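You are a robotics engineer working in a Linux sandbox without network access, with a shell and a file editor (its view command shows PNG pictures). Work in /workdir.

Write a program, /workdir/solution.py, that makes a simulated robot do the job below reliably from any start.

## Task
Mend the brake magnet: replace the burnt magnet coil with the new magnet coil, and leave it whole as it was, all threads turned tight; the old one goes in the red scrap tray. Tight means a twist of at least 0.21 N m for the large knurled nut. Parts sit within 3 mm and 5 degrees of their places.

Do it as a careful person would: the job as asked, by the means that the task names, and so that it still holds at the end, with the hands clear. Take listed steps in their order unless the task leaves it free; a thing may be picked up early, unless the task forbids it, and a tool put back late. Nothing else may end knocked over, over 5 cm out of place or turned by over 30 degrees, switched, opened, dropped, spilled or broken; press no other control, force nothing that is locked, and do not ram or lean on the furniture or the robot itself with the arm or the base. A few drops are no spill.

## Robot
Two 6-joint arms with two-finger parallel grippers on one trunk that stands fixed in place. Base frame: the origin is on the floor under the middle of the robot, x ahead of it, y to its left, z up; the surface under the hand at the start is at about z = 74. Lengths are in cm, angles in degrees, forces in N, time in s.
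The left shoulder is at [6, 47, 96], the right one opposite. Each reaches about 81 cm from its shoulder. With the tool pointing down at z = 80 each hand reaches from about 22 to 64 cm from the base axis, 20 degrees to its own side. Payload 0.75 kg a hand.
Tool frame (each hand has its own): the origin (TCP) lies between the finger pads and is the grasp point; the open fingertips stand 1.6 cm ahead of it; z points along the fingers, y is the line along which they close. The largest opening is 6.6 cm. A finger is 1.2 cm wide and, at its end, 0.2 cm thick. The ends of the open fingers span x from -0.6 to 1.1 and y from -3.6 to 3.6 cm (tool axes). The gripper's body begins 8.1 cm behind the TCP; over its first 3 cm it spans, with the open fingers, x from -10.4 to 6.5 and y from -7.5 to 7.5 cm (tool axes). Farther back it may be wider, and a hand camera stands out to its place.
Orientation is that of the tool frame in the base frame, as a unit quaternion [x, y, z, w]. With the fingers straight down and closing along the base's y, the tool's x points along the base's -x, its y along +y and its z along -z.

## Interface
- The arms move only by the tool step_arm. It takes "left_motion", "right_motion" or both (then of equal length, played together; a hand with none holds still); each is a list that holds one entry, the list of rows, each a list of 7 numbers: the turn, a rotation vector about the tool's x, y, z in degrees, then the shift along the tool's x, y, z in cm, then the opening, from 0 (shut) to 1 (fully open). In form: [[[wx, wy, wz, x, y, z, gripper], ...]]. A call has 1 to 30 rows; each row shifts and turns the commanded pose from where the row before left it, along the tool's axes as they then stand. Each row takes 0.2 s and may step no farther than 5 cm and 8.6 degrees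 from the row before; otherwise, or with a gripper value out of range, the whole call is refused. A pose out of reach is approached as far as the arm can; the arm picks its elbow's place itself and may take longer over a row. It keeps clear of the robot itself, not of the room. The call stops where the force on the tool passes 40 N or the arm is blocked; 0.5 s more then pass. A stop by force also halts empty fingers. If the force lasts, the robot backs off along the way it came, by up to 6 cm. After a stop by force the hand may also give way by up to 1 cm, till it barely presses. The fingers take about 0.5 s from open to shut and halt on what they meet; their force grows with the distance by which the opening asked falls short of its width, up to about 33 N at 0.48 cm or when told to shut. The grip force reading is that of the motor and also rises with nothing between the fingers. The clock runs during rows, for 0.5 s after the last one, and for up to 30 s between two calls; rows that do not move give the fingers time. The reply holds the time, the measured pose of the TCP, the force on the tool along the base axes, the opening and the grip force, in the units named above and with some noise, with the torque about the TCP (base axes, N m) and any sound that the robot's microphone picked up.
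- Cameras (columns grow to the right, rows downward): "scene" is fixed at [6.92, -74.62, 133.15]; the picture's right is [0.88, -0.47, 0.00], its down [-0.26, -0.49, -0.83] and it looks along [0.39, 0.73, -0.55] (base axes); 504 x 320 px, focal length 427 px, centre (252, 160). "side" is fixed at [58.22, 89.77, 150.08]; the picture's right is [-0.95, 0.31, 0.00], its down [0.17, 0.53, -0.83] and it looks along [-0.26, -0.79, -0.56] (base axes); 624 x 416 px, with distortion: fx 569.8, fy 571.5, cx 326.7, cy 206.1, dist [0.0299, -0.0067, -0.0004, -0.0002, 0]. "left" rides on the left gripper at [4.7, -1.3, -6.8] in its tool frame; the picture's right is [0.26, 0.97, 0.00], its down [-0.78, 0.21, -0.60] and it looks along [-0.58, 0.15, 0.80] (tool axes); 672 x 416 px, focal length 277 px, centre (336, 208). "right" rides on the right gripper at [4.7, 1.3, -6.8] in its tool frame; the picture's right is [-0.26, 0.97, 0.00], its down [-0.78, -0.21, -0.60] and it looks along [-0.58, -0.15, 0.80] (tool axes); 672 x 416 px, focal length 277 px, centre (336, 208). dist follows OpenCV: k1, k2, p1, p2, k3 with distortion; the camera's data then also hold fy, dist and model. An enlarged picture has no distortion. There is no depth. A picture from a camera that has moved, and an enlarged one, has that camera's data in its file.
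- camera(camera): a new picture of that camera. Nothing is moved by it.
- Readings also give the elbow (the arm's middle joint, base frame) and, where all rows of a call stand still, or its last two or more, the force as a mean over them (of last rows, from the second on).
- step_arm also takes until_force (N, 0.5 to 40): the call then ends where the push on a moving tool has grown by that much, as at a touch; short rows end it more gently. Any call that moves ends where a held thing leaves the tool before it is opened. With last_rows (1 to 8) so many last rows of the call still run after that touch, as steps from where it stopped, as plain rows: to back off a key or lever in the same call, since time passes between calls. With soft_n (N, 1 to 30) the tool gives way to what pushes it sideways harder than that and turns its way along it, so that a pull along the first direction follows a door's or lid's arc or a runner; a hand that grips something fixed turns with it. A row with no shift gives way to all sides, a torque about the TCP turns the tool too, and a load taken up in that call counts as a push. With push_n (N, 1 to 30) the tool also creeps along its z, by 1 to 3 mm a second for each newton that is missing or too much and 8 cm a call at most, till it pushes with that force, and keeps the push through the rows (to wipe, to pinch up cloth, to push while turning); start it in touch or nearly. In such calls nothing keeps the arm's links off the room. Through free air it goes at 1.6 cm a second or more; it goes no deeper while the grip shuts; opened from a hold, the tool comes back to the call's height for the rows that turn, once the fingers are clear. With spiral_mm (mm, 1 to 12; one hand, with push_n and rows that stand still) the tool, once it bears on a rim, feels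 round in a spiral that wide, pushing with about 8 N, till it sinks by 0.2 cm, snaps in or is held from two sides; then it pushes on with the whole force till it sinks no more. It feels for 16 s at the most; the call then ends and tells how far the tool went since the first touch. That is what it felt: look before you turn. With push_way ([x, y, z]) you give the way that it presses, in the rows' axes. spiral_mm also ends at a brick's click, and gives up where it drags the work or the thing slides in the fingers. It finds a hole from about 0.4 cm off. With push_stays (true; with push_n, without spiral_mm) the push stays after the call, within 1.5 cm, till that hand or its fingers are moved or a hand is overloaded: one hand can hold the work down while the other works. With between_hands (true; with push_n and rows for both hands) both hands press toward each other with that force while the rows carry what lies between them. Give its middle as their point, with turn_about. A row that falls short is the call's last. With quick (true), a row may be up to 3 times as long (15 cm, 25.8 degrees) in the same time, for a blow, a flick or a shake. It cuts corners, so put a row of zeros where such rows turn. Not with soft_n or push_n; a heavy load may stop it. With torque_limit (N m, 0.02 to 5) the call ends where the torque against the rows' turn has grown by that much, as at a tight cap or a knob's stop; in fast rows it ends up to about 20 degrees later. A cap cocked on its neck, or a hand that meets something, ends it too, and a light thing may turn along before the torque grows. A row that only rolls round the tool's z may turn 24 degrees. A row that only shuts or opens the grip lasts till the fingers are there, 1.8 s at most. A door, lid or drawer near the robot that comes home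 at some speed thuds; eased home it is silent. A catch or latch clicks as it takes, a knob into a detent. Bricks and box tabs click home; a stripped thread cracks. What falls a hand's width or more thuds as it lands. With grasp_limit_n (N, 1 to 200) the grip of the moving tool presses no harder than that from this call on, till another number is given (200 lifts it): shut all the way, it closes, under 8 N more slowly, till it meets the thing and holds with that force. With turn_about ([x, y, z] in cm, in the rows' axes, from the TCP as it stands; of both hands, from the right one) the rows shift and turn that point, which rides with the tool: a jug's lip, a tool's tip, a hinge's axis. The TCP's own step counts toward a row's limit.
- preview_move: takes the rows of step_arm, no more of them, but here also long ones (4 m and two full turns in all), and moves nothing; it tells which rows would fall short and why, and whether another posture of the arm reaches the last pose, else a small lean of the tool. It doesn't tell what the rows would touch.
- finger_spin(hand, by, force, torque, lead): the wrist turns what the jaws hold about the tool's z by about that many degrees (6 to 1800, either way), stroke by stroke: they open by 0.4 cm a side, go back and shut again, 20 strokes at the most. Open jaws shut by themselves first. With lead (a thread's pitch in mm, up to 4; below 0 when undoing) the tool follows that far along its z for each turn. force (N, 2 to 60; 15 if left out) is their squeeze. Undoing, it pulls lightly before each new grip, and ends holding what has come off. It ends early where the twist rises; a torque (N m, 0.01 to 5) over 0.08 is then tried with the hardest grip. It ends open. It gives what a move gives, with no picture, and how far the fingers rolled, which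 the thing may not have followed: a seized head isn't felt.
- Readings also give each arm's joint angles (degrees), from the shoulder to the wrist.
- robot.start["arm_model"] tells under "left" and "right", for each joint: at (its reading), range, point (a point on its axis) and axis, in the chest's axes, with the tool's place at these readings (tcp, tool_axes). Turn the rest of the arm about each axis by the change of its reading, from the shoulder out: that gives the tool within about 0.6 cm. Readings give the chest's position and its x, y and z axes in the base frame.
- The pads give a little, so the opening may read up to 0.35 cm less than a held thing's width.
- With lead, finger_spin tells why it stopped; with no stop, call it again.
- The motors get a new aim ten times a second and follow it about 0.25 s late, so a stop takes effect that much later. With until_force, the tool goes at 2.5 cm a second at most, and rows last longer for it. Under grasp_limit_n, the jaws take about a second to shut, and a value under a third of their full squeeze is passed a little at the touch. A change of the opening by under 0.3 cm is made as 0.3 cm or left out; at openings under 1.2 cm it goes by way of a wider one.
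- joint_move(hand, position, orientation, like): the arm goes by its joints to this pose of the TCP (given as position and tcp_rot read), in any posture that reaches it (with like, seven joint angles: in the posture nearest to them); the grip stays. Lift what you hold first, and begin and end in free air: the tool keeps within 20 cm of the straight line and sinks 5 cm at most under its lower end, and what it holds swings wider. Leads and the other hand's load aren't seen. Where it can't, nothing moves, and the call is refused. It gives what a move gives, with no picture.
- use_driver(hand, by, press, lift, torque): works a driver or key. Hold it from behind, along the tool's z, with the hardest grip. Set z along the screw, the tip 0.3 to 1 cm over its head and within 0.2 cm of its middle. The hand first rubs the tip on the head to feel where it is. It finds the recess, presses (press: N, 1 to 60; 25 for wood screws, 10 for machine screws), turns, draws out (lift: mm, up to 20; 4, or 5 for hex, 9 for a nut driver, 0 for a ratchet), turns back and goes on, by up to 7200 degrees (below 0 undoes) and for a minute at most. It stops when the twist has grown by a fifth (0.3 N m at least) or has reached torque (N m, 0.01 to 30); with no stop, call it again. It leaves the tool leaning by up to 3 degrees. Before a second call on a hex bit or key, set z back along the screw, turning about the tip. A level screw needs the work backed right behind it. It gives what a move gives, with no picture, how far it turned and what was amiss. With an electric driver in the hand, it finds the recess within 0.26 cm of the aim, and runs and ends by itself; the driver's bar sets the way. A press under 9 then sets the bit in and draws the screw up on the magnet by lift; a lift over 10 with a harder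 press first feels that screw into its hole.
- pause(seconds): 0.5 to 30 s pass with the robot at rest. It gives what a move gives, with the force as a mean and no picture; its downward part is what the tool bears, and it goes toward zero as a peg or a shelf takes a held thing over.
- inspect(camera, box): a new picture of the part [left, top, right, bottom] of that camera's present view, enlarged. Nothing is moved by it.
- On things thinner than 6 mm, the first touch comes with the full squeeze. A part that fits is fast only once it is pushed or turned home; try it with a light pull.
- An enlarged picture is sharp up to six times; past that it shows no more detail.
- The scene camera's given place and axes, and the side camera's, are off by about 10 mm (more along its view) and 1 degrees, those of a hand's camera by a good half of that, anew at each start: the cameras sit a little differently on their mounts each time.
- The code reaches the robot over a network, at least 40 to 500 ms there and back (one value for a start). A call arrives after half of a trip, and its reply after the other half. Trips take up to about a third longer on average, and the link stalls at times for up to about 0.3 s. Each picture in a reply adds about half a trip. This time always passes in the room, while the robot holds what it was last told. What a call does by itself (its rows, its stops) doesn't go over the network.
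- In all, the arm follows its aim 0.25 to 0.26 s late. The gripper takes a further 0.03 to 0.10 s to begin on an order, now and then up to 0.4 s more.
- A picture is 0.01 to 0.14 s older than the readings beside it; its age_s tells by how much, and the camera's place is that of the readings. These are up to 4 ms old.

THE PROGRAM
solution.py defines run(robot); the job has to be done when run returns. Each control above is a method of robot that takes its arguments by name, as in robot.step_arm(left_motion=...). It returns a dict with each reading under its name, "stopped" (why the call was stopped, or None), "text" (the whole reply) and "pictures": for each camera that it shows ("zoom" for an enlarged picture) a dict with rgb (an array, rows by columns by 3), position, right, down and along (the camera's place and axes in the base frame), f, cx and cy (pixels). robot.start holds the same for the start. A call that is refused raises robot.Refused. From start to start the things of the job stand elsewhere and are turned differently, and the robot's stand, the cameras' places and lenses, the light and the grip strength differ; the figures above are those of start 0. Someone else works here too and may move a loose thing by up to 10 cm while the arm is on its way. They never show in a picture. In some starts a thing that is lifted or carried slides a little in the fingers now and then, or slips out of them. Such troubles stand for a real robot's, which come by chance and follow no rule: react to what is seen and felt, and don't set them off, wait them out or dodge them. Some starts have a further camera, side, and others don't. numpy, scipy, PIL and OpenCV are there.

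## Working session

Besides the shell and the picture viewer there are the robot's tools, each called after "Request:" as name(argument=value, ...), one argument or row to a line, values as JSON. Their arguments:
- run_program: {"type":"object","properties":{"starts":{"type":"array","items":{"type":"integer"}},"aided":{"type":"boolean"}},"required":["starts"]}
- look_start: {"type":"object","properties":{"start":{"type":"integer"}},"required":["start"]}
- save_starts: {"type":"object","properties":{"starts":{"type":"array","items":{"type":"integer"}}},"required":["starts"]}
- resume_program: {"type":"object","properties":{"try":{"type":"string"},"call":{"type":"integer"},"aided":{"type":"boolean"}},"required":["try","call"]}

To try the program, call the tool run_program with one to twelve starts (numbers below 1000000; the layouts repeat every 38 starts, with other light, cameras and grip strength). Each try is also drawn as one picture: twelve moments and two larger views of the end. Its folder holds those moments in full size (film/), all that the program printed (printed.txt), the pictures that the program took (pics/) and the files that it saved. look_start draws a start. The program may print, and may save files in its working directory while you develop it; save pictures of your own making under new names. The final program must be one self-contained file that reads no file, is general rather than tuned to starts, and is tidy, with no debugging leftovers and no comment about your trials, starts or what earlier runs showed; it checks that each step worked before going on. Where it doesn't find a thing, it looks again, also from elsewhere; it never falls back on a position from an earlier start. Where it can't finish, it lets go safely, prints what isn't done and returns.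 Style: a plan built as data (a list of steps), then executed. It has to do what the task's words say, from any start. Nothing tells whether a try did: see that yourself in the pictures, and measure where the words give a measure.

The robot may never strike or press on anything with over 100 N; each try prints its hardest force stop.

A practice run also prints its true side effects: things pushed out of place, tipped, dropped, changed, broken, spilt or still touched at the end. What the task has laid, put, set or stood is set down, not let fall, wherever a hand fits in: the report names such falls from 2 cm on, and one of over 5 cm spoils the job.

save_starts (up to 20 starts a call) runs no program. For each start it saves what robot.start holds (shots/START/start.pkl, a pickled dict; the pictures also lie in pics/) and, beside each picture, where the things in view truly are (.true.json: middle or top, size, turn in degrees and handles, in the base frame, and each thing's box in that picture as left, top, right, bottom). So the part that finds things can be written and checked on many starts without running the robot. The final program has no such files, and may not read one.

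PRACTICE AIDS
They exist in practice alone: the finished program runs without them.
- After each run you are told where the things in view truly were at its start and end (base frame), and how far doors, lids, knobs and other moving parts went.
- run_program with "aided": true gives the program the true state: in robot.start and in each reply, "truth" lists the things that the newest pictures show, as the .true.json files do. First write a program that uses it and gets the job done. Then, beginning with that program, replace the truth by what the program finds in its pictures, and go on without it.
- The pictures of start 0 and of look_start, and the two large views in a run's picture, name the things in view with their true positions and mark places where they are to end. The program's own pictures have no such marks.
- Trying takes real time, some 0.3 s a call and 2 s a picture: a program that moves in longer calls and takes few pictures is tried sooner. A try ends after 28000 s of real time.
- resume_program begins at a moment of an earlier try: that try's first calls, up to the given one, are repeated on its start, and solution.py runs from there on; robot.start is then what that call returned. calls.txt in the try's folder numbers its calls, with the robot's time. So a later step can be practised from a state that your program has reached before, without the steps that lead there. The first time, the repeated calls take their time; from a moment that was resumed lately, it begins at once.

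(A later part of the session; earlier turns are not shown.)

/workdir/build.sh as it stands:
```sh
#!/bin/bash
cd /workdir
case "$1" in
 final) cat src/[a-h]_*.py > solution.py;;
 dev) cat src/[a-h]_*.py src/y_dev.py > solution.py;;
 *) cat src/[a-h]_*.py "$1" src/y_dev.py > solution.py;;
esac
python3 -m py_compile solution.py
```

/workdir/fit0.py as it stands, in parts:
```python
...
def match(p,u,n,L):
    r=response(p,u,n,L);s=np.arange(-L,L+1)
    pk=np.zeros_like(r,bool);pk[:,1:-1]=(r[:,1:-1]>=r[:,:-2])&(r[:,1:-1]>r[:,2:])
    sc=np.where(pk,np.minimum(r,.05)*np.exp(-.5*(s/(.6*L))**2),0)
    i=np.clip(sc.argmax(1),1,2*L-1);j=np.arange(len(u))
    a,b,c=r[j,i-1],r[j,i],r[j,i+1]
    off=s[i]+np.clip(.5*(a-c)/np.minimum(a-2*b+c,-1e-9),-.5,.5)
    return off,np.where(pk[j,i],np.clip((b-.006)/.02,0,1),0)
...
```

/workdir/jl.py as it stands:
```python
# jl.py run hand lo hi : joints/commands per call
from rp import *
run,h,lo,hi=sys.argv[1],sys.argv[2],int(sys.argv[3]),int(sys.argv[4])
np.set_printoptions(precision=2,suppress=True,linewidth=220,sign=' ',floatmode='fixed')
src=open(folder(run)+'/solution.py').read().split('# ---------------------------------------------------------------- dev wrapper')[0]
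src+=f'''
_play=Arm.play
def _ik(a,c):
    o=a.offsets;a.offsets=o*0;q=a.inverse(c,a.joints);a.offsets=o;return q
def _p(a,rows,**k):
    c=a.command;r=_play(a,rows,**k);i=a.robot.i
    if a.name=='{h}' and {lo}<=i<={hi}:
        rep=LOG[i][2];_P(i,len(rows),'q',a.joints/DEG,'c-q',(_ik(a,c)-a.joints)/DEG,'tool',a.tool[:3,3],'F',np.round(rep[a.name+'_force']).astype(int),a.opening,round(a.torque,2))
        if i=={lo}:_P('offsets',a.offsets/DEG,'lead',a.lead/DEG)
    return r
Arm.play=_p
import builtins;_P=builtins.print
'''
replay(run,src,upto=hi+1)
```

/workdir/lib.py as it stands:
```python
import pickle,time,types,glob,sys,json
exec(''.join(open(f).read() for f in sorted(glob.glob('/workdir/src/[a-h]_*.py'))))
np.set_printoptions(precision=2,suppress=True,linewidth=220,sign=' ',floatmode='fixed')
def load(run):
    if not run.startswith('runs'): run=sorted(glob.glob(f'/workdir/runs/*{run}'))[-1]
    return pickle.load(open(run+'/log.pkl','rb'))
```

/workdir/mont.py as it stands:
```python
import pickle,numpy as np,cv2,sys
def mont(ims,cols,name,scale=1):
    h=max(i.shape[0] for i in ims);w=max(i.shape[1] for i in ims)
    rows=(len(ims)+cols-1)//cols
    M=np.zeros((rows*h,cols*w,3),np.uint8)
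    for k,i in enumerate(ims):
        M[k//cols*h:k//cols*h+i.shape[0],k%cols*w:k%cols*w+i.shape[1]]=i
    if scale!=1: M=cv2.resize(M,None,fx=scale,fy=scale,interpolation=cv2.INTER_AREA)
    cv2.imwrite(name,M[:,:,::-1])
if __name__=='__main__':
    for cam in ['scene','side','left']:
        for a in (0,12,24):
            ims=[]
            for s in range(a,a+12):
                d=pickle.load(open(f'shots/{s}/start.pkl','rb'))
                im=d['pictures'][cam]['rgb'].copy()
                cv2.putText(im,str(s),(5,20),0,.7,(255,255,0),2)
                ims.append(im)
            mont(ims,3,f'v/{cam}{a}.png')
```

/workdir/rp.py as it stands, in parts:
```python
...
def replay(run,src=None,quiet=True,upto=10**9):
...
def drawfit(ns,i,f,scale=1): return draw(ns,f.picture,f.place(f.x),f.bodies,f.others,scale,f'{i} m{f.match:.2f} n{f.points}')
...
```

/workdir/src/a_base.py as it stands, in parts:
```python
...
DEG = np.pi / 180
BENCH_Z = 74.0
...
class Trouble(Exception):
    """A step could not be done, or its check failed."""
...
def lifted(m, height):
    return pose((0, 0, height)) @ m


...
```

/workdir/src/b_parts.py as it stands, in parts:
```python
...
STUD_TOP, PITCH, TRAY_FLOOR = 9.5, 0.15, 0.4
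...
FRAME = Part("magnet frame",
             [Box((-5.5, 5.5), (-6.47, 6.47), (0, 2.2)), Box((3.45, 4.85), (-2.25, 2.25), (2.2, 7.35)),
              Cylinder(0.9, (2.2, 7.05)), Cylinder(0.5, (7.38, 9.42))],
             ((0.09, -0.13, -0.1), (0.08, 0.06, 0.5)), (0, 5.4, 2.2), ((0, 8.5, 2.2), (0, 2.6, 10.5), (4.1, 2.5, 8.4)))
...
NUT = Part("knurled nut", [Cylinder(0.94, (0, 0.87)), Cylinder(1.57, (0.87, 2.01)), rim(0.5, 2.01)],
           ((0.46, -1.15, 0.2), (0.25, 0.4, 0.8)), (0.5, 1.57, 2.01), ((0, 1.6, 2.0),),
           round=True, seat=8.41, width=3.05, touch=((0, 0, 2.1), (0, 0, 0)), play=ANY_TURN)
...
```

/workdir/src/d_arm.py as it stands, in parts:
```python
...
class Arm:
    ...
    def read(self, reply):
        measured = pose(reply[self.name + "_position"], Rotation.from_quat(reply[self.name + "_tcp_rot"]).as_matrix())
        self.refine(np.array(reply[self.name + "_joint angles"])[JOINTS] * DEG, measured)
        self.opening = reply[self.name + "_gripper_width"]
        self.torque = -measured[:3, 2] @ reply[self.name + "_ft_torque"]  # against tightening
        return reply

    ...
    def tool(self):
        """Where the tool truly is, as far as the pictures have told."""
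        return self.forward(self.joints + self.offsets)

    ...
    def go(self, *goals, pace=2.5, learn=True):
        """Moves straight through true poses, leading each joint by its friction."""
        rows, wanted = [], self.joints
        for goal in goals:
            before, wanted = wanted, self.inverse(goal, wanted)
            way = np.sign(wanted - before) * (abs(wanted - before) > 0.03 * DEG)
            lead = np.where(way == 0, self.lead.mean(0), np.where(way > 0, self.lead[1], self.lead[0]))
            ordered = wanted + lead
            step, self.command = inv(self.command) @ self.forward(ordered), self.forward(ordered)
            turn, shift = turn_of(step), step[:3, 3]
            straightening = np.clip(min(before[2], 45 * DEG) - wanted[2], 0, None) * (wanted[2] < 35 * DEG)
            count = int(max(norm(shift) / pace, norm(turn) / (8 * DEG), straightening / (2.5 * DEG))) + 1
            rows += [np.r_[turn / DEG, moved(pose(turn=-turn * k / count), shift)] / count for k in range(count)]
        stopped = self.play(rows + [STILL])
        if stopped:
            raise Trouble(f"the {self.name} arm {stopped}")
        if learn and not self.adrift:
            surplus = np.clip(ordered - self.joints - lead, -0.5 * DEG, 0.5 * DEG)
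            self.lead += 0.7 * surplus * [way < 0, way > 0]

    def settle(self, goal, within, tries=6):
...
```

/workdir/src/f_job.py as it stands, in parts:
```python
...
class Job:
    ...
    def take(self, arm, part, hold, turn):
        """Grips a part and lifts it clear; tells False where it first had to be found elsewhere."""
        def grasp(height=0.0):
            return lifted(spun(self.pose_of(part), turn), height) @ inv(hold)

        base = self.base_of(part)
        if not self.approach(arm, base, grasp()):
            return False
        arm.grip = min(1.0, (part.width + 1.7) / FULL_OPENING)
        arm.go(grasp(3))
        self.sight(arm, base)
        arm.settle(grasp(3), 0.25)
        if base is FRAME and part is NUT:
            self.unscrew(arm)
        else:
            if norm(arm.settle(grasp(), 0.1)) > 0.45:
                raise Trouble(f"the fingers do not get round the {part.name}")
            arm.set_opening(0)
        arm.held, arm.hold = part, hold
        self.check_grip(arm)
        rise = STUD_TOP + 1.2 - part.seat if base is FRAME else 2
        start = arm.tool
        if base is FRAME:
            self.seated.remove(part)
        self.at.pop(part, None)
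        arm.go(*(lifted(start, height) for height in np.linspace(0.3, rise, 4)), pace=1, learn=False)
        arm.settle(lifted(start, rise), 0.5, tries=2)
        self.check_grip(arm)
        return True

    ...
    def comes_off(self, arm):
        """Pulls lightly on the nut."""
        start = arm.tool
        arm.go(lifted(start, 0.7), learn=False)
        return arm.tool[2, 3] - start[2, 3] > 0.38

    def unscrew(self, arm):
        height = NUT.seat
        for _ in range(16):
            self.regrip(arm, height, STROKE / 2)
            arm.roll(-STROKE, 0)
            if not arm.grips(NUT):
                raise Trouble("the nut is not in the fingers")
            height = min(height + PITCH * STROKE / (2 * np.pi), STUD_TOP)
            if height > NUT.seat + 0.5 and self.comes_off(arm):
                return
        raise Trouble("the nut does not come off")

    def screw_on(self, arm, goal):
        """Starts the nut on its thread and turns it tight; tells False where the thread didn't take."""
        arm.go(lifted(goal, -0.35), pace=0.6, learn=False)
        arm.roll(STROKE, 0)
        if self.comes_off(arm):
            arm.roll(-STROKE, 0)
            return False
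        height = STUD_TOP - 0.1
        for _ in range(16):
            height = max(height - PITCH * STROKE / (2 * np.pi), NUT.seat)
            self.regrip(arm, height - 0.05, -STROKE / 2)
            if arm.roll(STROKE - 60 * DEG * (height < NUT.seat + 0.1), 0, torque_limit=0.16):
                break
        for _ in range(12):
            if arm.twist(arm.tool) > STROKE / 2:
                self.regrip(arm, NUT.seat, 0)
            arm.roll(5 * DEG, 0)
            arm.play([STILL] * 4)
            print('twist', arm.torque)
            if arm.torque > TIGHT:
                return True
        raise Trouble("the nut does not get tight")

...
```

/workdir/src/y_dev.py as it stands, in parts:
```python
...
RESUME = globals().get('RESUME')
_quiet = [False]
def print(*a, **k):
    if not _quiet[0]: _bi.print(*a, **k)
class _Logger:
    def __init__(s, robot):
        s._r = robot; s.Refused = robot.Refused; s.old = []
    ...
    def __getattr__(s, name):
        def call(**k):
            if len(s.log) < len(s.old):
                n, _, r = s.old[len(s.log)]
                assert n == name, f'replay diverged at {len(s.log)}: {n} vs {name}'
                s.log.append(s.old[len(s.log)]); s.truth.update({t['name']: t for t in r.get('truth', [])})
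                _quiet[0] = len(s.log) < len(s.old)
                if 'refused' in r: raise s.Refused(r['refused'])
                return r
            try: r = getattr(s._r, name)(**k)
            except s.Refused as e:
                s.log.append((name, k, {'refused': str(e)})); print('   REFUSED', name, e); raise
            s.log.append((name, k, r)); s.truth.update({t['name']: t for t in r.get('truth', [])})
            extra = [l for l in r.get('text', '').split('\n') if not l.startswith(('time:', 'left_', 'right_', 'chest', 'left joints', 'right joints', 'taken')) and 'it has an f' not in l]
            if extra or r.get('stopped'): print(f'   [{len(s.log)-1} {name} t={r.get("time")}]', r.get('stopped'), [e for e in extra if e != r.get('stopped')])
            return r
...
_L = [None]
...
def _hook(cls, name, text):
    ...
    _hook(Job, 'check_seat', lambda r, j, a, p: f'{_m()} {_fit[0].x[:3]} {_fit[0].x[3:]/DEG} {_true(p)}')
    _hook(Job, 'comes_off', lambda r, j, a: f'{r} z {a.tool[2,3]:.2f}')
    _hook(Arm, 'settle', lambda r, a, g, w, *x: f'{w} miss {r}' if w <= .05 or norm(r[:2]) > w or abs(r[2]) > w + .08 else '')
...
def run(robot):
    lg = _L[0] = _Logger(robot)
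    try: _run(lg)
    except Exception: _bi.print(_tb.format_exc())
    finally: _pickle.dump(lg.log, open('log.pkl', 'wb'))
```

```bash
cd /workdir && python3 jl.py 017_start3 right 24 46 | cut -c1-200;  python3 jl.py 017_start3 right 180 232 | cut -c1-200
```

```text
24 2 q [ 50.39  33.72  82.08  -0.21  64.82 154.67] c-q [ 0.13 -0.69  0.53  0.40 -0.21 -0.29] tool [37.03 -9.51 84.70] F [ 5  5  0] 4.37 -0.06
offsets [ 0.06 -0.08 -0.04  0.04 -0.68 -0.57] lead [[-0.25 -1.60 -0.03  0.20 -0.47 -0.40]
 [ 0.13  0.25  0.64  0.36  0.05 -0.11]]
25 16 q [  50.47   33.64   82.00   -0.28   64.93 -154.86] c-q [ 0.07 -0.61  0.59  0.42 -0.31 -0.72] tool [37.01 -9.47 84.80] F [ 1  1  0] 3.11 -0.01
26 16 q [ 50.43  33.61  82.23  -0.08  64.84 154.55] c-q [ 0.09 -0.58  0.38  0.27 -0.23  0.33] tool [36.93 -9.52 84.72] F [ 0  1  0] 4.31 0.01
27 16 q [  50.44   33.56   82.09   -0.27   64.78 -154.31] c-q [ 0.10 -0.53  0.51  0.41 -0.16 -0.77] tool [37.04 -9.47 84.83] F [ 2  1  2] 2.97 -0.01
28 2 q [  50.50   33.51   82.03   -0.28   65.05 -154.49] c-q [-0.13 -2.14 -0.40  0.37  0.79 -0.14] tool [36.97 -9.48 84.90] F [  1   1 -19] 2.97 -0.01
29 16 q [ 50.53  32.82  81.26  -0.39  66.19 155.75] c-q [-0.17 -1.46  0.39  0.51 -0.35 -0.28] tool [37.09 -9.35 85.86] F [ 1  2 -3] 4.37 -0.0
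30 2 q [ 50.45  33.67  81.65  -0.15  65.52 155.59] c-q [-0.31  0.07  0.73  0.50 -0.36 -0.52] tool [36.99 -9.46 84.95] F [ 0  2  3] 4.37 -0.05
31 16 q [  50.36   33.68   81.48   -0.04   65.70 -153.79] c-q [-0.20  0.06  0.89  0.34 -0.53 -1.11] tool [37.04 -9.46 85.02] F [-2 -1  8] 3.11 -0.06
32 3 q [  50.40   33.62   81.27    0.02   66.25 -153.56] c-q [-0.12 -2.12 -0.26  0.34  0.51 -0.59] tool [36.96 -9.48 85.17] F [ -2  -1 -19] 3.11 -0.08
33 16 q [ 50.36  32.86  80.64  -0.03  66.84 154.87] c-q [-0.10 -1.36  0.39  0.43 -0.09  0.02] tool [37.18 -9.28 86.13] F [ 5  6 -3] 4.4 -0.02
34 2 q [ 50.38  33.28  81.75  -0.12  65.91 155.02] c-q [ 0.14  0.22  0.67  0.50 -0.61 -0.48] tool [36.95 -9.58 85.23] F [ 1  0  3] 4.4 -0.03
35 16 q [  50.43   33.34   81.55   -0.19   65.76 -154.49] c-q [ 0.10  0.16  0.86  0.53 -0.46 -0.94] tool [37.03 -9.45 85.27] F [ 3  3  9] 2.97 -0.1
36 3 q [  50.47   33.27   81.62   -0.19   65.79 -154.57] c-q [-0.11 -2.10 -0.55  0.40  1.05 -0.28] tool [36.98 -9.46 85.30] F [  4   6 -18] 2.97 0.02
37 16 q [ 50.42  32.46  80.76  -0.19  66.93 155.15] c-q [-0.09 -1.29  0.32  0.44 -0.10  0.14] tool [37.16 -9.30 86.41] F [ 5  6 -3] 4.37 0.05
38 3 q [ 50.31  33.23  82.18  -0.04  65.30 155.24] c-q [-0.21  0.23  0.16  0.49 -0.01 -0.67] tool [36.96 -9.62 85.07] F [-2 -2  2] 4.37 0.02
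39 16 q [  50.40   33.37   81.71    0.03   65.87 -154.26] c-q [-0.28  0.09  0.61  0.37 -0.57 -1.14] tool [36.91 -9.53 85.17] F [-4 -2  9] 3.11 0.02
40 2 q [  50.45   33.35   81.62    0.01   66.15 -154.20] c-q [-0.10 -2.16 -0.38  0.43  0.79 -0.48] tool [36.86 -9.54 85.23] F [  4   6 -18] 3.11 -0.03
41 16 q [  50.47   32.63   80.96    0.05   66.95  155.03] c-q [-0.14 -1.44  0.30  0.43 -0.01 -0.03] tool [36.98 -9.34 86.16] F [ 2  4 -3] 4.31 0.06
42 2 q [ 50.41  33.20  81.53  -0.08  65.85 154.78] c-q [-0.26  0.18  0.38  0.40 -0.02 -0.41] tool [37.02 -9.43 85.40] F [ 0  1  3] 4.31 -0.03
43 16 q [  50.32   33.36   81.34   -0.04   65.99 -154.77] c-q [-0.15  0.03  0.56  0.32 -0.15 -0.83] tool [37.09 -9.45 85.36] F [ 0  0  3] 3.0 -0.03
44 2 q [  50.31   32.61   81.30   -0.11   66.69 -154.65] c-q [-0.04 -1.43 -0.44  0.50  0.37 -0.47] tool [37.06 -9.54 86.01] F [ 3  4 -5] 3.0 -0.01
45 5 q [  50.35   31.02   79.69   -0.16   70.20 -154.59] c-q [-0.10 -1.74 -0.13  0.48 -0.02 -0.42] tool [36.99 -9.60 88.14] F [ 2  2 -6] 3.0 -0.03
46 29 q [ 25.82  12.89 131.36   0.30  36.59  -3.32] c-q [-0.21  0.21  0.48  0.09 -0.20 -0.78] tool [ 32.98 -33.84  79.65] F [ 1  0  3] 3.0 -0.01
180 3 q [ 49.97  32.45  80.13   0.20  69.78   0.33] c-q [ 0.14  0.23 -0.64  0.20  0.03 -0.24] tool [ 37.01 -10.12  86.72] F [-5 -6  0] 3.0 -0.02
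offsets [-0.03 -0.08 -0.02 -0.21 -0.48 -1.18] lead [[-0.81 -1.78 -0.01 -0.09  0.02 -0.88]
 [-0.07  0.05 -0.16  0.12  0.09 -0.74]]
181 7 q [  50.16   32.71   79.60    0.14   69.86 -153.25] c-q [-0.03 -0.09 -0.01  0.24 -0.19 -0.83] tool [37.05 -9.87 86.75] F [-5 -7 -1] 3.0 0.03
182 2 q [  50.58   31.32   81.72   -0.92   66.24 -152.41] c-q [-0.02 -1.74  0.66  0.34 -0.70 -0.72] tool [37.24 -9.61 86.90] F [ 7  9 -3] 3.0 -0.05
183 2 q [  49.86   31.50   82.12   -0.63   65.65 -153.25] c-q [-0.17  0.05  0.61  0.31 -0.45 -0.37] tool [37.61 -9.98 86.56] F [ 0  0  3] 3.0 0.03
184 2 q [  50.68   31.17   82.50   -0.73   65.49 -152.50] c-q [-0.19 -1.56  0.52  0.51 -0.38 -0.86] tool [37.03 -9.62 86.65] F [ 7  8 -3] 3.0 0.02
186 2 q [  49.62   33.36   80.10    1.20   67.94 -153.96] c-q [-0.23  0.13 -0.22  0.56  0.04 -0.91] tool [37.20 -9.97 86.02] F [-6 -8 -1] 3.0 0.05
187 2 q [  49.64   33.40   80.18    1.43   67.96 -154.49] c-q [ 0.08  0.12  0.56  0.42 -0.45 -0.65] tool [37.09 -9.96 85.94] F [ 0  0  2] 3.0 0.06
188 2 q [  49.90   33.52   80.04    1.09   68.06 -154.35] c-q [-0.05 -0.86  0.74  0.46 -0.60 -0.78] tool [37.02 -9.87 85.91] F [ 0 -1 -1] 3.0 -0.02
189 4 q [  49.79   33.68   80.50    1.25   66.91 -154.42] c-q [-0.25  0.33  0.80  0.53 -0.43 -0.67] tool [37.13 -9.81 85.55] F [ 0  0  8] 3.0 0.08
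190 14 q [  49.79   33.84   80.72    1.45   66.56  155.17] c-q [-0.27  0.17  0.59  0.37 -0.09 -0.29] tool [37.07 -9.79 85.31] F [-4 -4  3] 2.97 -0.02
191 3 q [  49.81   33.86   80.41    1.40   67.17  155.23] c-q [-0.19 -2.20 -0.40  0.46  0.46 -0.77] tool [37.03 -9.82 85.44] F [  2   1 -19] 2.97 0.01
192 16 q [  49.83   33.15   79.40    1.50   67.92 -153.86] c-q [-0.18 -1.48  0.59  0.32 -0.28 -1.11] tool [37.27 -9.47 86.53] F [ 4  6 -2] 4.37 -0.01
193 2 q [  50.32   32.71   82.65    0.40   64.15 -152.96] c-q [-0.15 -1.67  0.82  0.42 -0.41 -0.91] tool [36.95 -9.76 85.34] F [ 8  9 -3] 4.37 -0.02
194 2 q [  50.31   32.69   82.78    0.45   64.29 -153.00] c-q [-0.41 -1.69  0.79  0.44  0.05 -0.79] tool [36.87 -9.85 85.30] F [ 6  9 -2] 4.37 -0.03
195 16 q [  50.22   32.54   83.10    0.46   64.03  156.24] c-q [-0.34 -1.54  0.49  0.48  0.31 -0.05] tool [36.89 -9.94 85.28] F [ 5  8  0] 3.11 0.06
196 16 q [  50.17   32.49   83.04    0.42   64.55 -153.01] c-q [-0.27 -1.49  0.53  0.47 -0.21 -0.85] tool [ 36.84 -10.09  85.34] F [ 6  8 -3] 4.31 0.01
197 2 q [  50.14   32.80   82.82    0.51   63.67 -152.97] c-q [-0.05  0.09 -0.21  0.36 -0.02 -0.82] tool [37.08 -9.80 85.19] F [-6 -7  0] 4.31 -0.02
198 2 q [  50.18   32.82   82.72    0.43   64.35 -153.00] c-q [-0.05 -1.73  0.94  0.42 -0.20 -0.80] tool [36.94 -9.93 85.22] F [ 6  7 -4] 4.31 0.0
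199 16 q [  50.24   32.62   83.12    0.33   63.93  156.33] c-q [-0.13 -1.54  0.56  0.57  0.21 -0.16] tool [36.91 -9.95 85.20] F [ 7  8 -1] 2.97 0.01
200 16 q [  50.29   32.56   83.11    0.25   64.37 -152.83] c-q [-0.15 -1.48  0.55  0.60 -0.22 -1.08] tool [ 36.81 -10.05  85.25] F [ 6  7 -2] 4.37 -0.01
201 2 q [  50.26   32.80   82.86    0.28   64.09 -153.09] c-q [-0.43  0.17 -0.14  0.60 -0.32 -0.66] tool [36.95 -9.91 85.17] F [-6 -6  1] 4.37 0.02
202 16 q [  50.26   33.23   82.39    0.54   64.35  156.25] c-q [-0.45 -0.26  0.35  0.39 -0.59 -0.04] tool [36.95 -9.78 85.03] F [-7 -7  1] 3.11 0.02
203 16 q [  50.09   33.24   82.38    0.46   64.13 -153.11] c-q [-0.26 -0.27  0.34  0.42 -0.36 -0.76] tool [37.12 -9.83 85.02] F [-3 -4  0] 4.31 0.05
204 2 q [  50.09   32.78   83.41    0.62   63.75 -153.18] c-q [ 0.06 -1.51  0.51  0.31 -0.29 -0.67] tool [ 36.85 -10.08  84.93] F [ 8  8 -2] 4.31 -0.06
205 2 q [  50.14   32.72   83.47    0.50   63.27 -153.18] c-q [ 0.08  0.42 -0.61  0.36  0.25 -0.54] tool [36.94 -9.96 84.95] F [-5 -6  1] 4.31 -0.0
206 16 q [  50.32   33.44   82.49    0.42   64.06  156.60] c-q [-0.11 -0.31  0.38  0.48 -0.54 -0.36] tool [36.94 -9.77 84.80] F [-1 -3  1] 2.97 0.05
207 16 q [  50.33   33.46   82.48    0.40   63.73 -152.86] c-q [-0.10 -0.33  0.38  0.45 -0.20 -1.28] tool [37.01 -9.68 84.79] F [ 0  0  2] 4.37 -0.03
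208 2 q [  50.31   33.02   83.06    0.45   63.69 -152.78] c-q [-0.52 -1.50  0.67  0.54 -0.43 -0.92] tool [36.86 -9.85 84.89] F [ 7  8 -2] 4.37 -0.0
209 16 q [  50.23   32.98   83.17    0.46   63.46  156.25] c-q [-0.46 -1.47  0.57  0.58 -0.21  0.02] tool [36.92 -9.88 84.87] F [ 3  4  1] 3.08 0.04
210 16 q [  50.11   32.82   83.25    0.50   63.38 -152.53] c-q [-0.32 -1.29  0.47  0.49 -0.12 -1.25] tool [37.00 -9.93 84.97] F [ 3  3 -3] 4.4 -0.07
211 2 q [  50.13   33.59   82.42    0.58   63.34 -152.65] c-q [ 0.13 -0.05  0.28  0.24 -0.24 -0.36] tool [37.18 -9.64 84.71] F [-4 -5  0] 4.4 0.07
212 2 q [  50.50   33.37   82.85    0.19   63.42 -151.99] c-q [-0.19 -1.68  0.98  0.53 -0.32 -0.85] tool [36.89 -9.69 84.69] F [ 6  8 -4] 4.4 -0.03
213 2 q [  49.98   33.02   83.53    0.47   63.06 -152.86] c-q [-0.27 -1.45  0.53  0.52 -0.09 -0.40] tool [ 37.03 -10.07  84.67] F [ 6  9 -3] 4.4 0.03
214 2 q [  50.01   33.04   83.38    0.49   63.04 -152.84] c-q [ 0.09  0.23 -0.33  0.45  0.19 -0.30] tool [37.07 -9.98 84.72] F [-4 -6  2] 4.4 0.04
215 16 q [  50.28   33.48   82.73    0.49   63.55  156.86] c-q [-0.19 -0.21  0.33  0.49 -0.32 -0.04] tool [36.97 -9.74 84.66] F [-1 -2  0] 2.97 0.02
216 16 q [  50.29   33.58   82.57    0.59   63.38 -152.87] c-q [-0.18 -0.30  0.48  0.34 -0.15 -0.98] tool [37.02 -9.62 84.65] F [-3 -3  0] 4.37 -0.05
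217 2 q [  50.24   33.32   83.20    0.64   63.27 -152.83] c-q [-0.37 -1.51  0.69  0.26 -0.28 -0.54] tool [36.87 -9.85 84.57] F [ 7  8 -2] 4.37 -0.01
218 13 q [  50.31   33.30   83.19    0.60   63.33 -128.40] c-q [  -0.48   -1.47    0.67    0.38   -0.30 -135.04] tool [36.82 -9.83 84.59] F [-2 -3  0] 3.05 0.02
219 1 q [  50.29   33.26   83.27    0.66   63.22 -124.09] c-q [ 0.02  0.05 -0.09 -0.07  0.12  0.69] tool [36.82 -9.83 84.59] F [ 0  0  0] 3.02 0.02
220 4 q [  50.28   33.26   83.26    0.65   63.22 -123.86] c-q [ 0.03  0.04 -0.07 -0.06  0.12  0.46] tool [36.83 -9.83 84.59] F [-1 -1  0] 3.0 0.0
221 1 q [  50.26   33.30   83.20    0.74   63.28 -120.13] c-q [ 0.05  0.01 -0.02 -0.15  0.07  1.73] tool [36.83 -9.82 84.59] F [-2 -2  0] 3.0 0.16
222 4 q [  50.26   33.30   83.20    0.73   63.28 -120.00] c-q [ 0.05  0.01 -0.02 -0.14  0.07  1.60] tool [36.83 -9.82 84.59] F [ 0 -2  0] 3.0 0.08
223 1 q [  50.30   33.33   83.14    0.67   63.35 -115.35] c-q [ 0.02 -0.02  0.03 -0.08 -0.00  1.95] tool [36.82 -9.82 84.59] F [-1  0  0] 2.97 0.17
224 4 q [  50.30   33.33   83.14    0.67   63.35 -115.12] c-q [ 0.02 -0.02  0.03 -0.09 -0.00  1.73] tool [36.82 -9.82 84.59] F [-1 -1  0] 2.97 0.2
225 1 q [  50.35   33.35   83.16    0.67   63.30 -110.66] c-q [-0.04 -0.04  0.01 -0.08  0.06  2.26] tool [36.79 -9.78 84.56] F [ 0 -1  0] 2.97 0.26
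226 4 q [  50.35   33.36   83.17    0.66   63.28 -110.40] c-q [-0.04 -0.05  0.01 -0.08  0.07  2.01] tool [36.79 -9.78 84.55] F [-1 -1  0] 2.97 0.16
227 1 q [  50.38   33.37   83.16    0.66   63.27 -106.06] c-q [-0.06 -0.05  0.01 -0.07  0.10  2.66] tool [36.78 -9.76 84.55] F [ 0 -1  0] 2.97 0.33
228 4 q [  50.36   33.33   83.22    0.71   63.18 -105.77] c-q [-0.05 -0.02 -0.05 -0.12  0.19  2.37] tool [36.78 -9.76 84.55] F [ 0  0  1] 2.97 0.27
229 1 q [  50.40   33.36   83.15    0.65   63.28 -101.93] c-q [-0.08 -0.04  0.01 -0.07  0.09  3.53] tool [36.77 -9.75 84.56] F [ 2  2  2] 2.97 0.49
230 4 q [  50.40   33.37   83.13    0.65   63.28 -101.44] c-q [-0.09 -0.05  0.03 -0.06  0.09  3.05] tool [36.77 -9.74 84.56] F [ 0  2  0] 2.97 0.37
231 2 q [ 50.39  33.37  83.14   0.64  63.27 -98.83] c-q [-0.08 -0.05  0.02 -0.05  0.10  0.43] tool [36.78 -9.75 84.56] F [ 0  0 -1] 4.79 0.06
232 7 q [ 50.39  28.92  78.96   0.85  71.62 -99.42] c-q [-0.16 -1.20 -0.22  0.20  0.03  0.14] tool [36.74 -9.68 90.34] F [ 1  2 -4] 4.79 -0.03
```

```bash
cd /workdir && python3 - <<'EOF'
from lib import *
log=load('017_start3')
print(log[233][2]['truth'][0]); print([ (t['name'],[k for k in t]) for t in log[233][2]['truth']][:3])
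p='src/d_arm.py'; s=open(p).read()
s=s.replace('''            surplus = np.clip(ordered - self.joints - lead, -0.5 * DEG, 0.5 * DEG)
            self.lead += 0.7 * surplus * [way < 0, way > 0]
''','''            surplus = np.clip(ordered - self.joints - lead, -0.8 * DEG, 0.8 * DEG)
            self.lead += surplus * (0.5 * abs(way) + 0.15 * np.array([-way, way]))
''')
s=s.replace('''            raise Trouble(f"the {self.name} arm {stopped}")''','''            raise Trouble(f"the {self.name} arm was stopped")''')
open(p,'w').write(s)
p='src/f_job.py'; s=open(p).read()
s=s.replace('''        """Pulls lightly on the nut."""
        start = arm.tool
        arm.go(lifted(start, 0.7), learn=False)
        return arm.tool[2, 3] - start[2, 3] > 0.38
''','''        """Pulls lightly on the nut, and farther where it seems to follow."""
        start = arm.tool
        for pull, least in ((0.7, 0.35), (1.5, 0.95)):
            arm.go(lifted(start, pull), learn=False)
            if arm.tool[2, 3] - start[2, 3] < least:
                arm.go(start, learn=False)
                return False
        return True
''')
s=s.replace('if height > NUT.seat + 0.5 and self.comes_off(arm):','if height > STUD_TOP - 0.15 and self.comes_off(arm):')
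s=s.replace("""        rise = STUD_TOP + 1.2 - part.seat if base is FRAME else 2
        start = arm.tool
""","""        start = arm.tool
        rise = max(1, BENCH_Z + STUD_TOP + 1.2 - (start @ hold)[2, 3]) if base is FRAME else 2
""")
s=s.replace("            print('twist', arm.torque)\n","")
open(p,'w').write(s)
p='src/y_dev.py'; s=open(p).read()
s=s.replace("""print(f'   [{len(s.log)-1} {name} t={r.get("time")}]', r.get('stopped'), [e for e in extra if e != r.get('stopped')])""","""print(f'   [{len(s.log)-1} {name} t={r.get("time")}]', (r.get('stopped') or '')[:90], [e[:150] for e in extra if e != r.get('stopped')])""")
s=s.replace("""    _hook(Job, 'comes_off',""","""    _hook(Job, 'screw_on', lambda r, j, a, g: f'{r} twists ' + str(np.array([-e[2][a.name + '_ft_torque'][2] for e in _L[0].log[-13::2] if a.name + '_ft_torque' in e[2]])))
    _hook(Job, 'comes_off',""")
s=s.replace("""    finally: _pickle.dump(lg.log, open('log.pkl', 'wb'))""","""    finally:
        _pickle.dump(lg.log, open('log.pkl', 'wb'))
        _bi.print(' ' * 1500)
        for l in _key[-6:]: _bi.print(l[:200])""")
s=s.replace("""    if not _quiet[0]: _bi.print(*a, **k)""","""    if not _quiet[0]:
        _bi.print(*a, **k); t = ' '.join(map(str, a))
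        if t.startswith(('Trying', 'Stopped', '   [', '   REF')) or 'twists' in t: _key.append(t)""")
s=s.replace("_quiet = [False]","_quiet = [False]; _key = []")
s=s.replace("    except Exception: _bi.print(_tb.format_exc())","    except Exception: _bi.print(_tb.format_exc()); _key.append('CRASH ' + _tb.format_exc()[-180:])")
open(p,'w').write(s)
EOF
./build.sh dev
```

```text
{'name': 'brake magnet frame', 'centre': [36.9, -9.5, 78.7], 'size': [13.0, 11.0, 9.5], 'yaw': -82.0, 'tilt': 0, 'foot_top_z': [74.0, 83.5]}
[('brake magnet frame', ['name', 'centre', 'size', 'yaw', 'tilt', 'foot_top_z']), ('new magnet coil', ['name', 'centre', 'size', 'yaw', 'tilt', 'foot_top_z']), ('yoke plate', ['name', 'centre', 'size', 'yaw', 'tilt', 'foot_top_z'])]
```

Request:
run_program(
  starts=[35,6,9,0],
  aided=true,
)

```text
start 35: the program ran to its end; ended at 513 s after 304 calls; force stops 0; side effects: none; picture: runs/018_start35/film.png
truly, at the start (base frame, cm): brake magnet frame middle [47.1, -4.1, 78.7], turned -128.0 degrees; new magnet coil middle [53.6, -32.0, 76.5], turned -70.0 degrees; yoke plate middle [48.3, -5.1, 81.8], turned -128.0 degrees; large knurled nut middle [47.1, -4.1, 83.4], turned -128.0 degrees; burnt magnet coil middle [47.1, -4.1, 78.7], turned -128.0 degrees; scrap top [49.5, 17.0, 74.4], turned -90.0 degrees; red scrap tray middle [49.5, 17.0, 75.5], turned -90.0 degrees; leaflet middle [70.3, -20.3, 87.3], turned -94.0 degrees
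truly, at the end (base frame, cm): brake magnet frame middle [47.1, -4.1, 78.7], turned -128.0 degrees; new magnet coil middle [47.2, -4.1, 78.7], turned -38.0 degrees; yoke plate middle [48.4, -5.1, 81.8], turned -128.0 degrees; large knurled nut middle [47.1, -4.1, 83.4], turned 173.0 degrees; burnt magnet coil middle [49.9, 16.8, 76.9], turned -51.0 degrees; scrap top [49.5, 17.0, 74.4], turned -90.0 degrees; red scrap tray middle [49.5, 17.0, 75.5], turned -90.0 degrees

250@408 confirm magnet frame r 1 m0.70/0.70/318 [47.46 -3.53] -38.9 T[47.1, -4.1, 78.7] -128.0 0
256@415 settle 0.05 miss [ 0.01  0.03  0.22]
260@422 comes_off False z 85.21
275@464 settle 0.15 miss [-0.12 -0.12 -0.2 ]
   [282 step_arm t=485.4] stopped in row 5 (right hand): the torque grew by the amount asked; the commanded pose is  []
300@505 screw_on True twists [-0.34 -0.07 -0.24 -0.15 -0.28 -0.32 -0.44]
303@508 confirm magnet frame r 1 m0.56/0.56/546 [47.39 -3.56] -38.5 T[47.1, -4.1, 78.7] -128.0 0
303@508 check_seat m0.78/0.78/106 [ 0.   -0.08  0.09] [ 1.05  0.03 -0.  ] T[47.1, -4.1, 83.4] 173.0 0
Done: screw the nut on tight
Done: take the hands clear
                                                                                                                                                                                                                                                                                                                                                                                                                                                                                                                                                                                                                                                                                                                                                                                                                                                                                                                                                                                                                                                                                                                                                                                                                                                                                                    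                                                                                                                                                                                                                                                        
Trying again, because the fingers do not get round the new coil
245@403 screw_on False twists [-0.05  0.02 -0.   -0.01 -0.01  0.03 -0.  ]
   [282 step_arm t=485.4] stopped in row 5 (right hand): the torque grew by the amount asked; the commanded pose is  []
300@505 screw_on True twists [-0.34 -0.07 -0.24 -0.15 -0.28 -0.32 -0.44]

start 6: the program ran to its end; ended at 338 s after 194 calls; force stops 11, the hardest at 56 N; side effects: bm nut is still touched; picture: runs/018_start6/film.png
truly, at the start (base frame, cm): brake magnet frame middle [38.0, -18.2, 78.7], turned -53.0 degrees; new magnet coil middle [52.9, -10.3, 76.5], turned 170.0 degrees; yoke plate middle [39.2, -17.3, 81.8], turned -53.0 degrees; large knurled nut middle [38.0, -18.2, 83.4], turned -53.0 degrees; burnt magnet coil middle [38.0, -18.2, 78.7], turned -53.0 degrees; scrap top [44.5, 22.0, 74.4], turned -90.0 degrees; red scrap tray middle [44.5, 22.0, 75.5], turned -90.0 degrees; leaflet middle [68.3, -5.0, 87.3], turned -90.0 degrees; magnet wire reel middle [68.5, -51.0, 79.8], turned 0.0 degrees
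truly, at the end (base frame, cm): brake magnet frame middle [37.9, -18.2, 78.7], turned -52.0 degrees; new magnet coil middle [52.9, -10.3, 76.5], turned 170.0 degrees; yoke plate middle [39.1, -17.2, 81.8], turned -54.0 degrees; large knurled nut middle [37.9, -18.2, 83.4], turned -59.0 degrees; burnt magnet coil middle [38.0, -18.3, 78.7], turned -52.0 degrees; scrap top [44.5, 22.0, 74.4], turned -90.0 degrees; leaflet middle [68.3, -5.0, 87.3], turned -90.0 degrees; red scrap tray middle [44.5, 22.0, 75.5], turned -90.0 degrees; magnet wire reel middle [68.5, -51.0, 79.8], turned 0.0 degrees
N (the reading ['stops so far: 11, the hardest at 56 N']
194@338 !! settle the right arm was stopped
Trying again, because the right arm was stopped
Stopped, because the knurled nut did not get to its place. Not done: take off the nut; take off the yoke plate; put the burnt coil in the scrap tray; fit the new coil; refit the yoke plate; screw the nut on tight; take the hands clear
                                                                                                                                                                                                                                                                                                                                                                                                                                                                                                                                                                                                                                                                                                                                                                                                                                                                                                                                                                                                                                                                                                                                                                                                                                                                                                                                                                                                                                                                   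                                                                                         
   [191 step_arm t=333.2]  ['stops so far: 10, the hardest at 56 N']
   [192 step_arm t=334.2]  ['stops so far: 10, the hardest at 56 N']
   [193 step_arm t=336.6]  ['stops so far: 10, the hardest at 56 N']
   [194 step_arm t=337.8] stopped in row 3 (right hand): the force on the tool passed its limit at 51 N (the reading ['stops so far: 11, the hardest at 56 N']
Trying again, because the right arm was stopped
Stopped, because the knurled nut did not get to its place. Not done: take off the nut; take off the yoke plate; put the burnt coil in the scrap tray; fit the new coil; refit the yoke plate; screw the

start 9: the program ran to its end; ended at 589 s after 290 calls; force stops 8, the hardest at 40 N; side effects: none; picture: runs/018_start9/film.png
truly, at the start (base frame, cm): brake magnet frame middle [42.6, -3.1, 78.7], turned -62.0 degrees; new magnet coil middle [36.8, 14.3, 76.5], turned -33.0 degrees; yoke plate middle [44.0, -2.4, 81.8], turned -62.0 degrees; large knurled nut middle [42.6, -3.1, 83.4], turned -62.0 degrees; burnt magnet coil middle [42.6, -3.1, 78.7], turned -62.0 degrees; scrap top [39.5, 32.0, 74.4], turned -90.0 degrees; red scrap tray middle [39.5, 32.0, 75.5], turned -90.0 degrees; leaflet middle [62.7, 2.7, 87.3], turned -89.0 degrees
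truly, at the end (base frame, cm): brake magnet frame middle [42.6, -3.1, 78.7], turned -62.0 degrees; new magnet coil middle [42.6, -3.2, 78.7], turned 23.0 degrees; yoke plate middle [44.0, -2.4, 81.8], turned -61.0 degrees; large knurled nut middle [42.6, -3.1, 83.4], turned -140.0 degrees; burnt magnet coil middle [39.4, 32.0, 76.9], turned 134.0 degrees; scrap top [39.5, 32.0, 74.4], turned -90.0 degrees; red scrap tray middle [39.5, 32.0, 75.5], turned -90.0 degrees
arm t=578.3]  ['stops so far: 8, the hardest at 40 N']
286@578 screw_on True twists [ 0.15 -0.16 -0.08 -0.15 -0.19 -0.27 -0.4 ]
   [287 step_arm t=579.8]  ['stops so far: 8, the hardest at 40 N']
   [288 step_arm t=581.8]  ['stops so far: 8, the hardest at 40 N']
289@582 confirm magnet frame r 1 m0.53/0.53/544 [42.8  -2.86] 30.0 T[42.6, -3.1, 78.7] -62.0 0
289@582 check_seat m0.69/0.69/106 [ 0.   -0.03  0.16] [ 0.37 -0.41 -0.  ] T[42.6, -3.1, 83.4] -140.0 0
Done: screw the nut on tight
   [290 step_arm t=588.4]  ['stops so far: 8, the hardest at 40 N']
Done: take the hands clear
                                                                                                                                                                                                                                                                                                                                                                                                                                                                                                                                                                                                                                                                                                                                                                                                                                                                                                                                                                                                                                                                                                                                                                                                                                                                                                                                                                                        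                                                                                                                                                                    
   [285 step_arm t=576.7]  ['stops so far: 8, the hardest at 40 N']
   [286 step_arm t=578.3]  ['stops so far: 8, the hardest at 40 N']
286@578 screw_on True twists [ 0.15 -0.16 -0.08 -0.15 -0.19 -0.27 -0.4 ]
   [287 step_arm t=579.8]  ['stops so far: 8, the hardest at 40 N']
   [288 step_arm t=581.8]  ['stops so far: 8, the hardest at 40 N']
   [290 step_arm t=588.4]  ['stops so far: 8, the hardest at 40 N']

start 0: the program ran to its end; ended at 405 s after 218 calls; force stops 0; side effects: none; picture: runs/018_start0/film.png
truly, at the start (base frame, cm): brake magnet frame middle [36.7, -4.9, 78.7], turned -99.0 degrees; new magnet coil middle [35.1, -34.6, 76.5], turned 129.0 degrees; yoke plate middle [38.2, -5.2, 81.8], turned -99.0 degrees; large knurled nut middle [36.7, -4.9, 83.4], turned -99.0 degrees; burnt magnet coil middle [36.7, -4.9, 78.7], turned -99.0 degrees; scrap top [39.5, 17.0, 74.4], turned -90.0 degrees; leaflet middle [55.3, -17.5, 87.3], turned -90.0 degrees; red scrap tray middle [39.5, 17.0, 75.5], turned -90.0 degrees
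truly, at the end (base frame, cm): brake magnet frame middle [36.7, -4.9, 78.7], turned -100.0 degrees; new magnet coil middle [36.6, -4.9, 78.7], turned -172.0 degrees; yoke plate middle [38.1, -5.2, 81.8], turned -99.0 degrees; large knurled nut middle [36.7, -4.9, 83.4], turned 149.0 degrees; burnt magnet coil middle [39.7, 16.9, 76.9], turned -110.0 degrees; scrap top [39.5, 17.0, 74.4], turned -90.0 degrees; red scrap tray middle [39.5, 17.0, 75.5], turned -90.0 degrees; leaflet middle [55.3, -17.5, 87.3], turned -90.0 degrees
, -4.9, 78.7] -99.0 0
172@303 check_hold m0.76/0.76/74 [-0.07 -0.01  2.3 ] [ 0.01 -0.01 -0.03] [ 0.13  0.01 -0.  ] rel [ 0.07 -0.   10.08] tilt 0.5 yaw -142.0 T[36.6, -5.0, 85.1] 170.0 2
172@303 confirm magnet frame r 1 m0.65/0.65/393 [37.12 -4.94] -9.4 T[36.7, -4.9, 78.7] -99.0 0
173@305 settle 0.05 miss [ 0.02 -0.03 -0.07]
177@311 comes_off False z 85.46
   [202 step_arm t=382.5] stopped in row 6 (right hand): the torque grew by the amount asked; the commanded pose is  []
214@396 screw_on True twists [ 0.05 -0.03 -0.11 -0.17 -0.26 -0.28 -0.4 ]
217@399 confirm magnet frame r 1 m0.65/0.65/533 [37.12 -4.87] -9.3 T[36.7, -4.9, 78.7] -100.0 0
217@399 check_seat m0.72/0.72/105 [ 0.06 -0.01  0.12] [ 1.16  1.16 -0.  ] T[36.7, -4.9, 83.4] 149.0 0
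Done: screw the nut on tight
Done: take the hands clear
                                                                                                                                                                                                                                                                                                                                                                                                                                                                                                                                                                                                                                                                                                                                                                                                                                                                                                                                                                                                                                                                                                                                                                                                                                                                                                                                                                                                                                                                                                                                                            
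   [202 step_arm t=382.5] stopped in row 6 (right hand): the torque grew by the amount asked; the commanded pose is  []
214@396 screw_on True twists [ 0.05 -0.03 -0.11 -0.17 -0.26 -0.28 -0.4 ]
```

```bash
cd /workdir; sed -i "s/' ' \* 1500/' ' * 2600/; s/if not l.startswith(('time:',/if not l.startswith(('time:', 'stops so far',/" src/y_dev.py; cat > pr.sh <<'EOF'
#!/bin/bash
# pr.sh run_start from to : printed lines whose call number is in range
awk -v lo=${2:-0} -v hi=${3:-99999} '{ if (match($0,/^[0-9]+@/)) n=substr($0,1,RLENGTH-1)+0; else if (match($0,/^   \[[0-9]+/)) n=substr($0,5,RLENGTH-4)+0; if ($0 ~ /^ *$/) exit; if (n>=lo && n<=hi) print }' /workdir/runs/$1/printed.txt | grep -v "\]  \['stops so far" | cut -c1-${4:-190}
EOF
chmod +x pr.sh; ./pr.sh 018_start6 11 60; python3 jl.py 018_start6 right 16 30 | cut -c1-190
```

```text
11@25 spot magnet frame True [ 38.44 -18.11] 38.9 T[38.0, -18.2, 78.7] -53.0 0
11@25 confirm magnet frame l 0 m0.00/0.00/0 [ 38.16 -18.2 ] 38.4 T[38.0, -18.2, 78.7] -53.0 0
11@25 spot scrap tray True [ 41.76  21.84] -89.4 T[44.5, 22.0, 75.5] -90.0 0
11@25 confirm scrap tray l 0 m0.37/0.37/406 [ 41.74  21.76] -89.3 T[44.5, 22.0, 75.5] -90.0 0
11@25 confirm scrap tray r 0 m0.00/0.00/0 [ 41.74  21.76] -89.3 T[44.5, 22.0, 75.5] -90.0 0
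11@25 spot new coil True [ 53.48 -10.81] -0.0 T[52.9, -10.3, 76.5] 170.0 0
11@25 confirm new coil l 0 m0.00/0.00/0 [ 53.46 -10.83] -0.0 T[52.9, -10.3, 76.5] 170.0 0
11@25 confirm new coil r 0 m0.00/0.00/0 [ 53.46 -10.83] -0.0 T[52.9, -10.3, 76.5] 170.0 0
11@25 confirm new coil l 0 m0.00/0.00/0 [ 53.46 -10.83] -0.0 T[52.9, -10.3, 76.5] 170.0 0
Done: look over the bench
11@25 plan ===== knurled nut > bench right lean 0 turn 0 [ 49. -32.]
13@41 confirm magnet frame r 1 m0.82/0.82/775 [ 38.94 -17.89] 37.8 T[38.0, -18.2, 78.7] -53.0 0
15@43 confirm magnet frame r 1 m0.73/0.73/597 [ 38.96 -17.89] 37.8 T[38.0, -18.2, 78.7] -53.0 0
23@54 settle 0.15 miss [ 0.05 -0.07  0.26]
   [24 step_arm t=55.9] stopped in row 8 (right hand): the force on the tool passed its limit at 51 N (the reading ['stops so far: 1, the hardest at 51 N']
31@64 settle 0.15 miss [-0.27  0.51  0.12]
Trying again, because the fingers do not get round the nut
34@68 spot magnet frame True [ 37.86 -18.76] 37.3 T[38.0, -18.2, 78.7] -53.0 0
34@68 plan ===== knurled nut > bench right lean 0 turn 0 [ 41. -36.]
36@79 confirm magnet frame r 1 m0.81/0.81/605 [ 38.99 -17.95] 37.7 T[38.0, -18.2, 78.7] -53.0 0
38@81 confirm magnet frame r 1 m0.64/0.64/477 [ 38.99 -17.97] 37.7 T[38.0, -18.2, 78.7] -53.0 0
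   [45 step_arm t=90.5] stopped in row 2 (right hand): the force on the tool passed its limit at 47 N (the reading ['stops so far: 2, the hardest at 51 N']
45@90 !! settle the right arm was stopped
Trying again, because the right arm was stopped
48@94 spot magnet frame True [ 37.93 -18.83] 37.9 T[38.0, -18.2, 78.7] -53.0 0
48@94 plan ===== knurled nut > bench right lean 0 turn 0 [ 42. -36.]
50@105 confirm magnet frame r 1 m0.81/0.81/628 [ 38.93 -17.92] 37.9 T[38.0, -18.2, 78.7] -53.0 0
52@107 confirm magnet frame r 1 m0.61/0.61/626 [ 39.02 -18.  ] 38.0 T[38.0, -18.2, 78.7] -53.0 0
16 2 q [ 41.40  23.14  95.70   1.00  61.20   4.27] c-q [ 0.06 -1.33  0.85  0.26 -0.41 -0.08] tool [ 38.91 -17.88  87.55] F [ 7  5 -2] 4.8 -0.03
offsets [ 0.09  0.12 -1.84 -0.98  1.91 -0.52] lead [[-0.18 -1.31 -0.20  0.18 -0.70 -0.12]
 [ 0.11  0.27  0.73  0.27 -0.11  0.06]]
17 9 q [  41.46   22.75   96.35    0.93   60.74  155.21] c-q [-0.01 -0.97  0.26  0.35 -0.06  0.16] tool [ 38.76 -17.98  87.55] F [ 7  6 -2] 4.3 -0.05
18 3 q [  41.22   25.41   97.99    1.02   56.09  154.70] c-q [-0.08  0.74  0.59  0.24 -0.77  0.17] tool [ 38.99 -17.98  84.78] F [  0   0  14] 4.33 0.12
19 2 q [  41.28   25.66   97.56    0.86   56.64  154.75] c-q [ 0.17  0.79 -0.03  0.36 -1.05  0.38] tool [ 39.01 -17.96  84.77] F [-9 -9 13] 4.34 0.1
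20 2 q [  41.21   25.45   97.94    1.03   56.10  154.43] c-q [ 0.28  1.15  0.56  0.23 -0.76  0.89] tool [ 39.01 -17.97  84.77] F [-4 -4 17] 4.33 0.2
21 2 q [  41.29   25.69   97.51    0.86   56.66  154.59] c-q [ 0.28  1.19  0.08  0.35 -1.07  1.13] tool [ 39.02 -17.95  84.77] F [-5 -7 18] 4.34 0.14
22 2 q [  41.30   25.54   97.78    0.82   56.31  154.63] c-q [ 0.30  1.47  0.69  0.42 -0.95  1.38] tool [ 39.01 -17.96  84.77] F [-3 -5 20] 4.33 0.31
23 2 q [  41.26   25.53   97.79    0.94   56.29  154.62] c-q [ 0.37  1.70  0.31  0.43 -1.06  1.66] tool [ 39.01 -17.96  84.77] F [-7 -8 23] 4.33 0.29
24 16 q [ 42.51  25.19  98.32   2.22  58.25  64.70] c-q [ -0.87   2.03  -0.22  -0.90  -3.02 141.62] tool [ 37.42 -17.60  84.80] F [-3 -1  6] 2.64 0.02
25 6 q [  42.29   25.16   98.08    1.55   57.44  155.23] c-q [ 0.23  0.01  0.29  0.64  0.73 -0.37] tool [ 37.99 -17.57  84.93] F [ 2  0  1] 4.34 -0.01
26 2 q [  42.15   25.49   97.87    1.23   55.71  157.67] c-q [-0.81  1.84 -0.19  0.04 -0.39 -2.30] tool [ 38.62 -17.28  84.76] F [-12  -7  20] 4.22 -0.29
27 2 q [  42.15   25.60   97.70    1.15   55.94  157.04] c-q [-1.33  1.90 -0.13 -0.03  0.18 -2.19] tool [ 38.64 -17.29  84.75] F [-13  -7  18] 4.22 -0.2
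28 2 q [  42.13   25.60   97.69    1.14   55.94  156.78] c-q [-1.83  2.00  0.25 -0.11  0.42 -2.45] tool [ 38.65 -17.30  84.75] F [-7  1 21] 4.21 -0.19
29 2 q [  42.10   25.65   97.61    1.16   56.08  156.16] c-q [-2.32  2.05  0.32 -0.22  0.53 -2.35] tool [ 38.66 -17.32  84.76] F [-12  -2  22] 4.19 -0.23
30 2 q [  42.02   25.69   97.55    1.21   56.22  155.14] c-q [-2.73  2.08  0.77 -0.36  0.55 -1.85] tool [ 38.68 -17.36  84.76] F [-8  3 22] 4.2 -0.14
```

```bash
cd /workdir && python3 - <<'EOF'
from rp import *
ns=replay('018_start6',upto=16)
ims=[]
fs=[f for i,f in ns['FITS'] if i==0]
for k in (0,1):
    g=fs[5*k:5*k+5]; print([(round(f.match,2),f.points,np.round(np.linalg.inv(f.place(f.x))[:3,3],2).tolist()) for f in g])
    ims.append(drawfit(ns,0,max(g,key=lambda f:f.match)))
for i in (13,15): ims.append(drawfit(ns,i,[f for j,f in ns['FITS'] if j==i][-1]))
mont(ims,2,'v/a.png',1)
EOF
```

```text
[(np.float32(0.97), 122, [4.25, -0.77, -6.72]), (np.float32(0.97), 122, [4.25, -0.77, -6.72]), (np.float32(0.97), 122, [4.25, -0.77, -6.72]), (np.float32(0.97), 122, [4.25, -0.77, -6.72]), (np.float32(0.97), 122, [4.25, -0.77, -6.71])]
[(np.float32(1.0), 122, [5.32, 2.11, -7.98]), (np.float32(1.0), 122, [5.31, 2.11, -7.97]), (np.float32(0.9), 122, [5.17, 1.79, -7.41]), (np.float32(0.9), 122, [5.17, 1.79, -7.41]), (np.float32(0.49), 122, [4.81, 1.6, -6.9])]
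```

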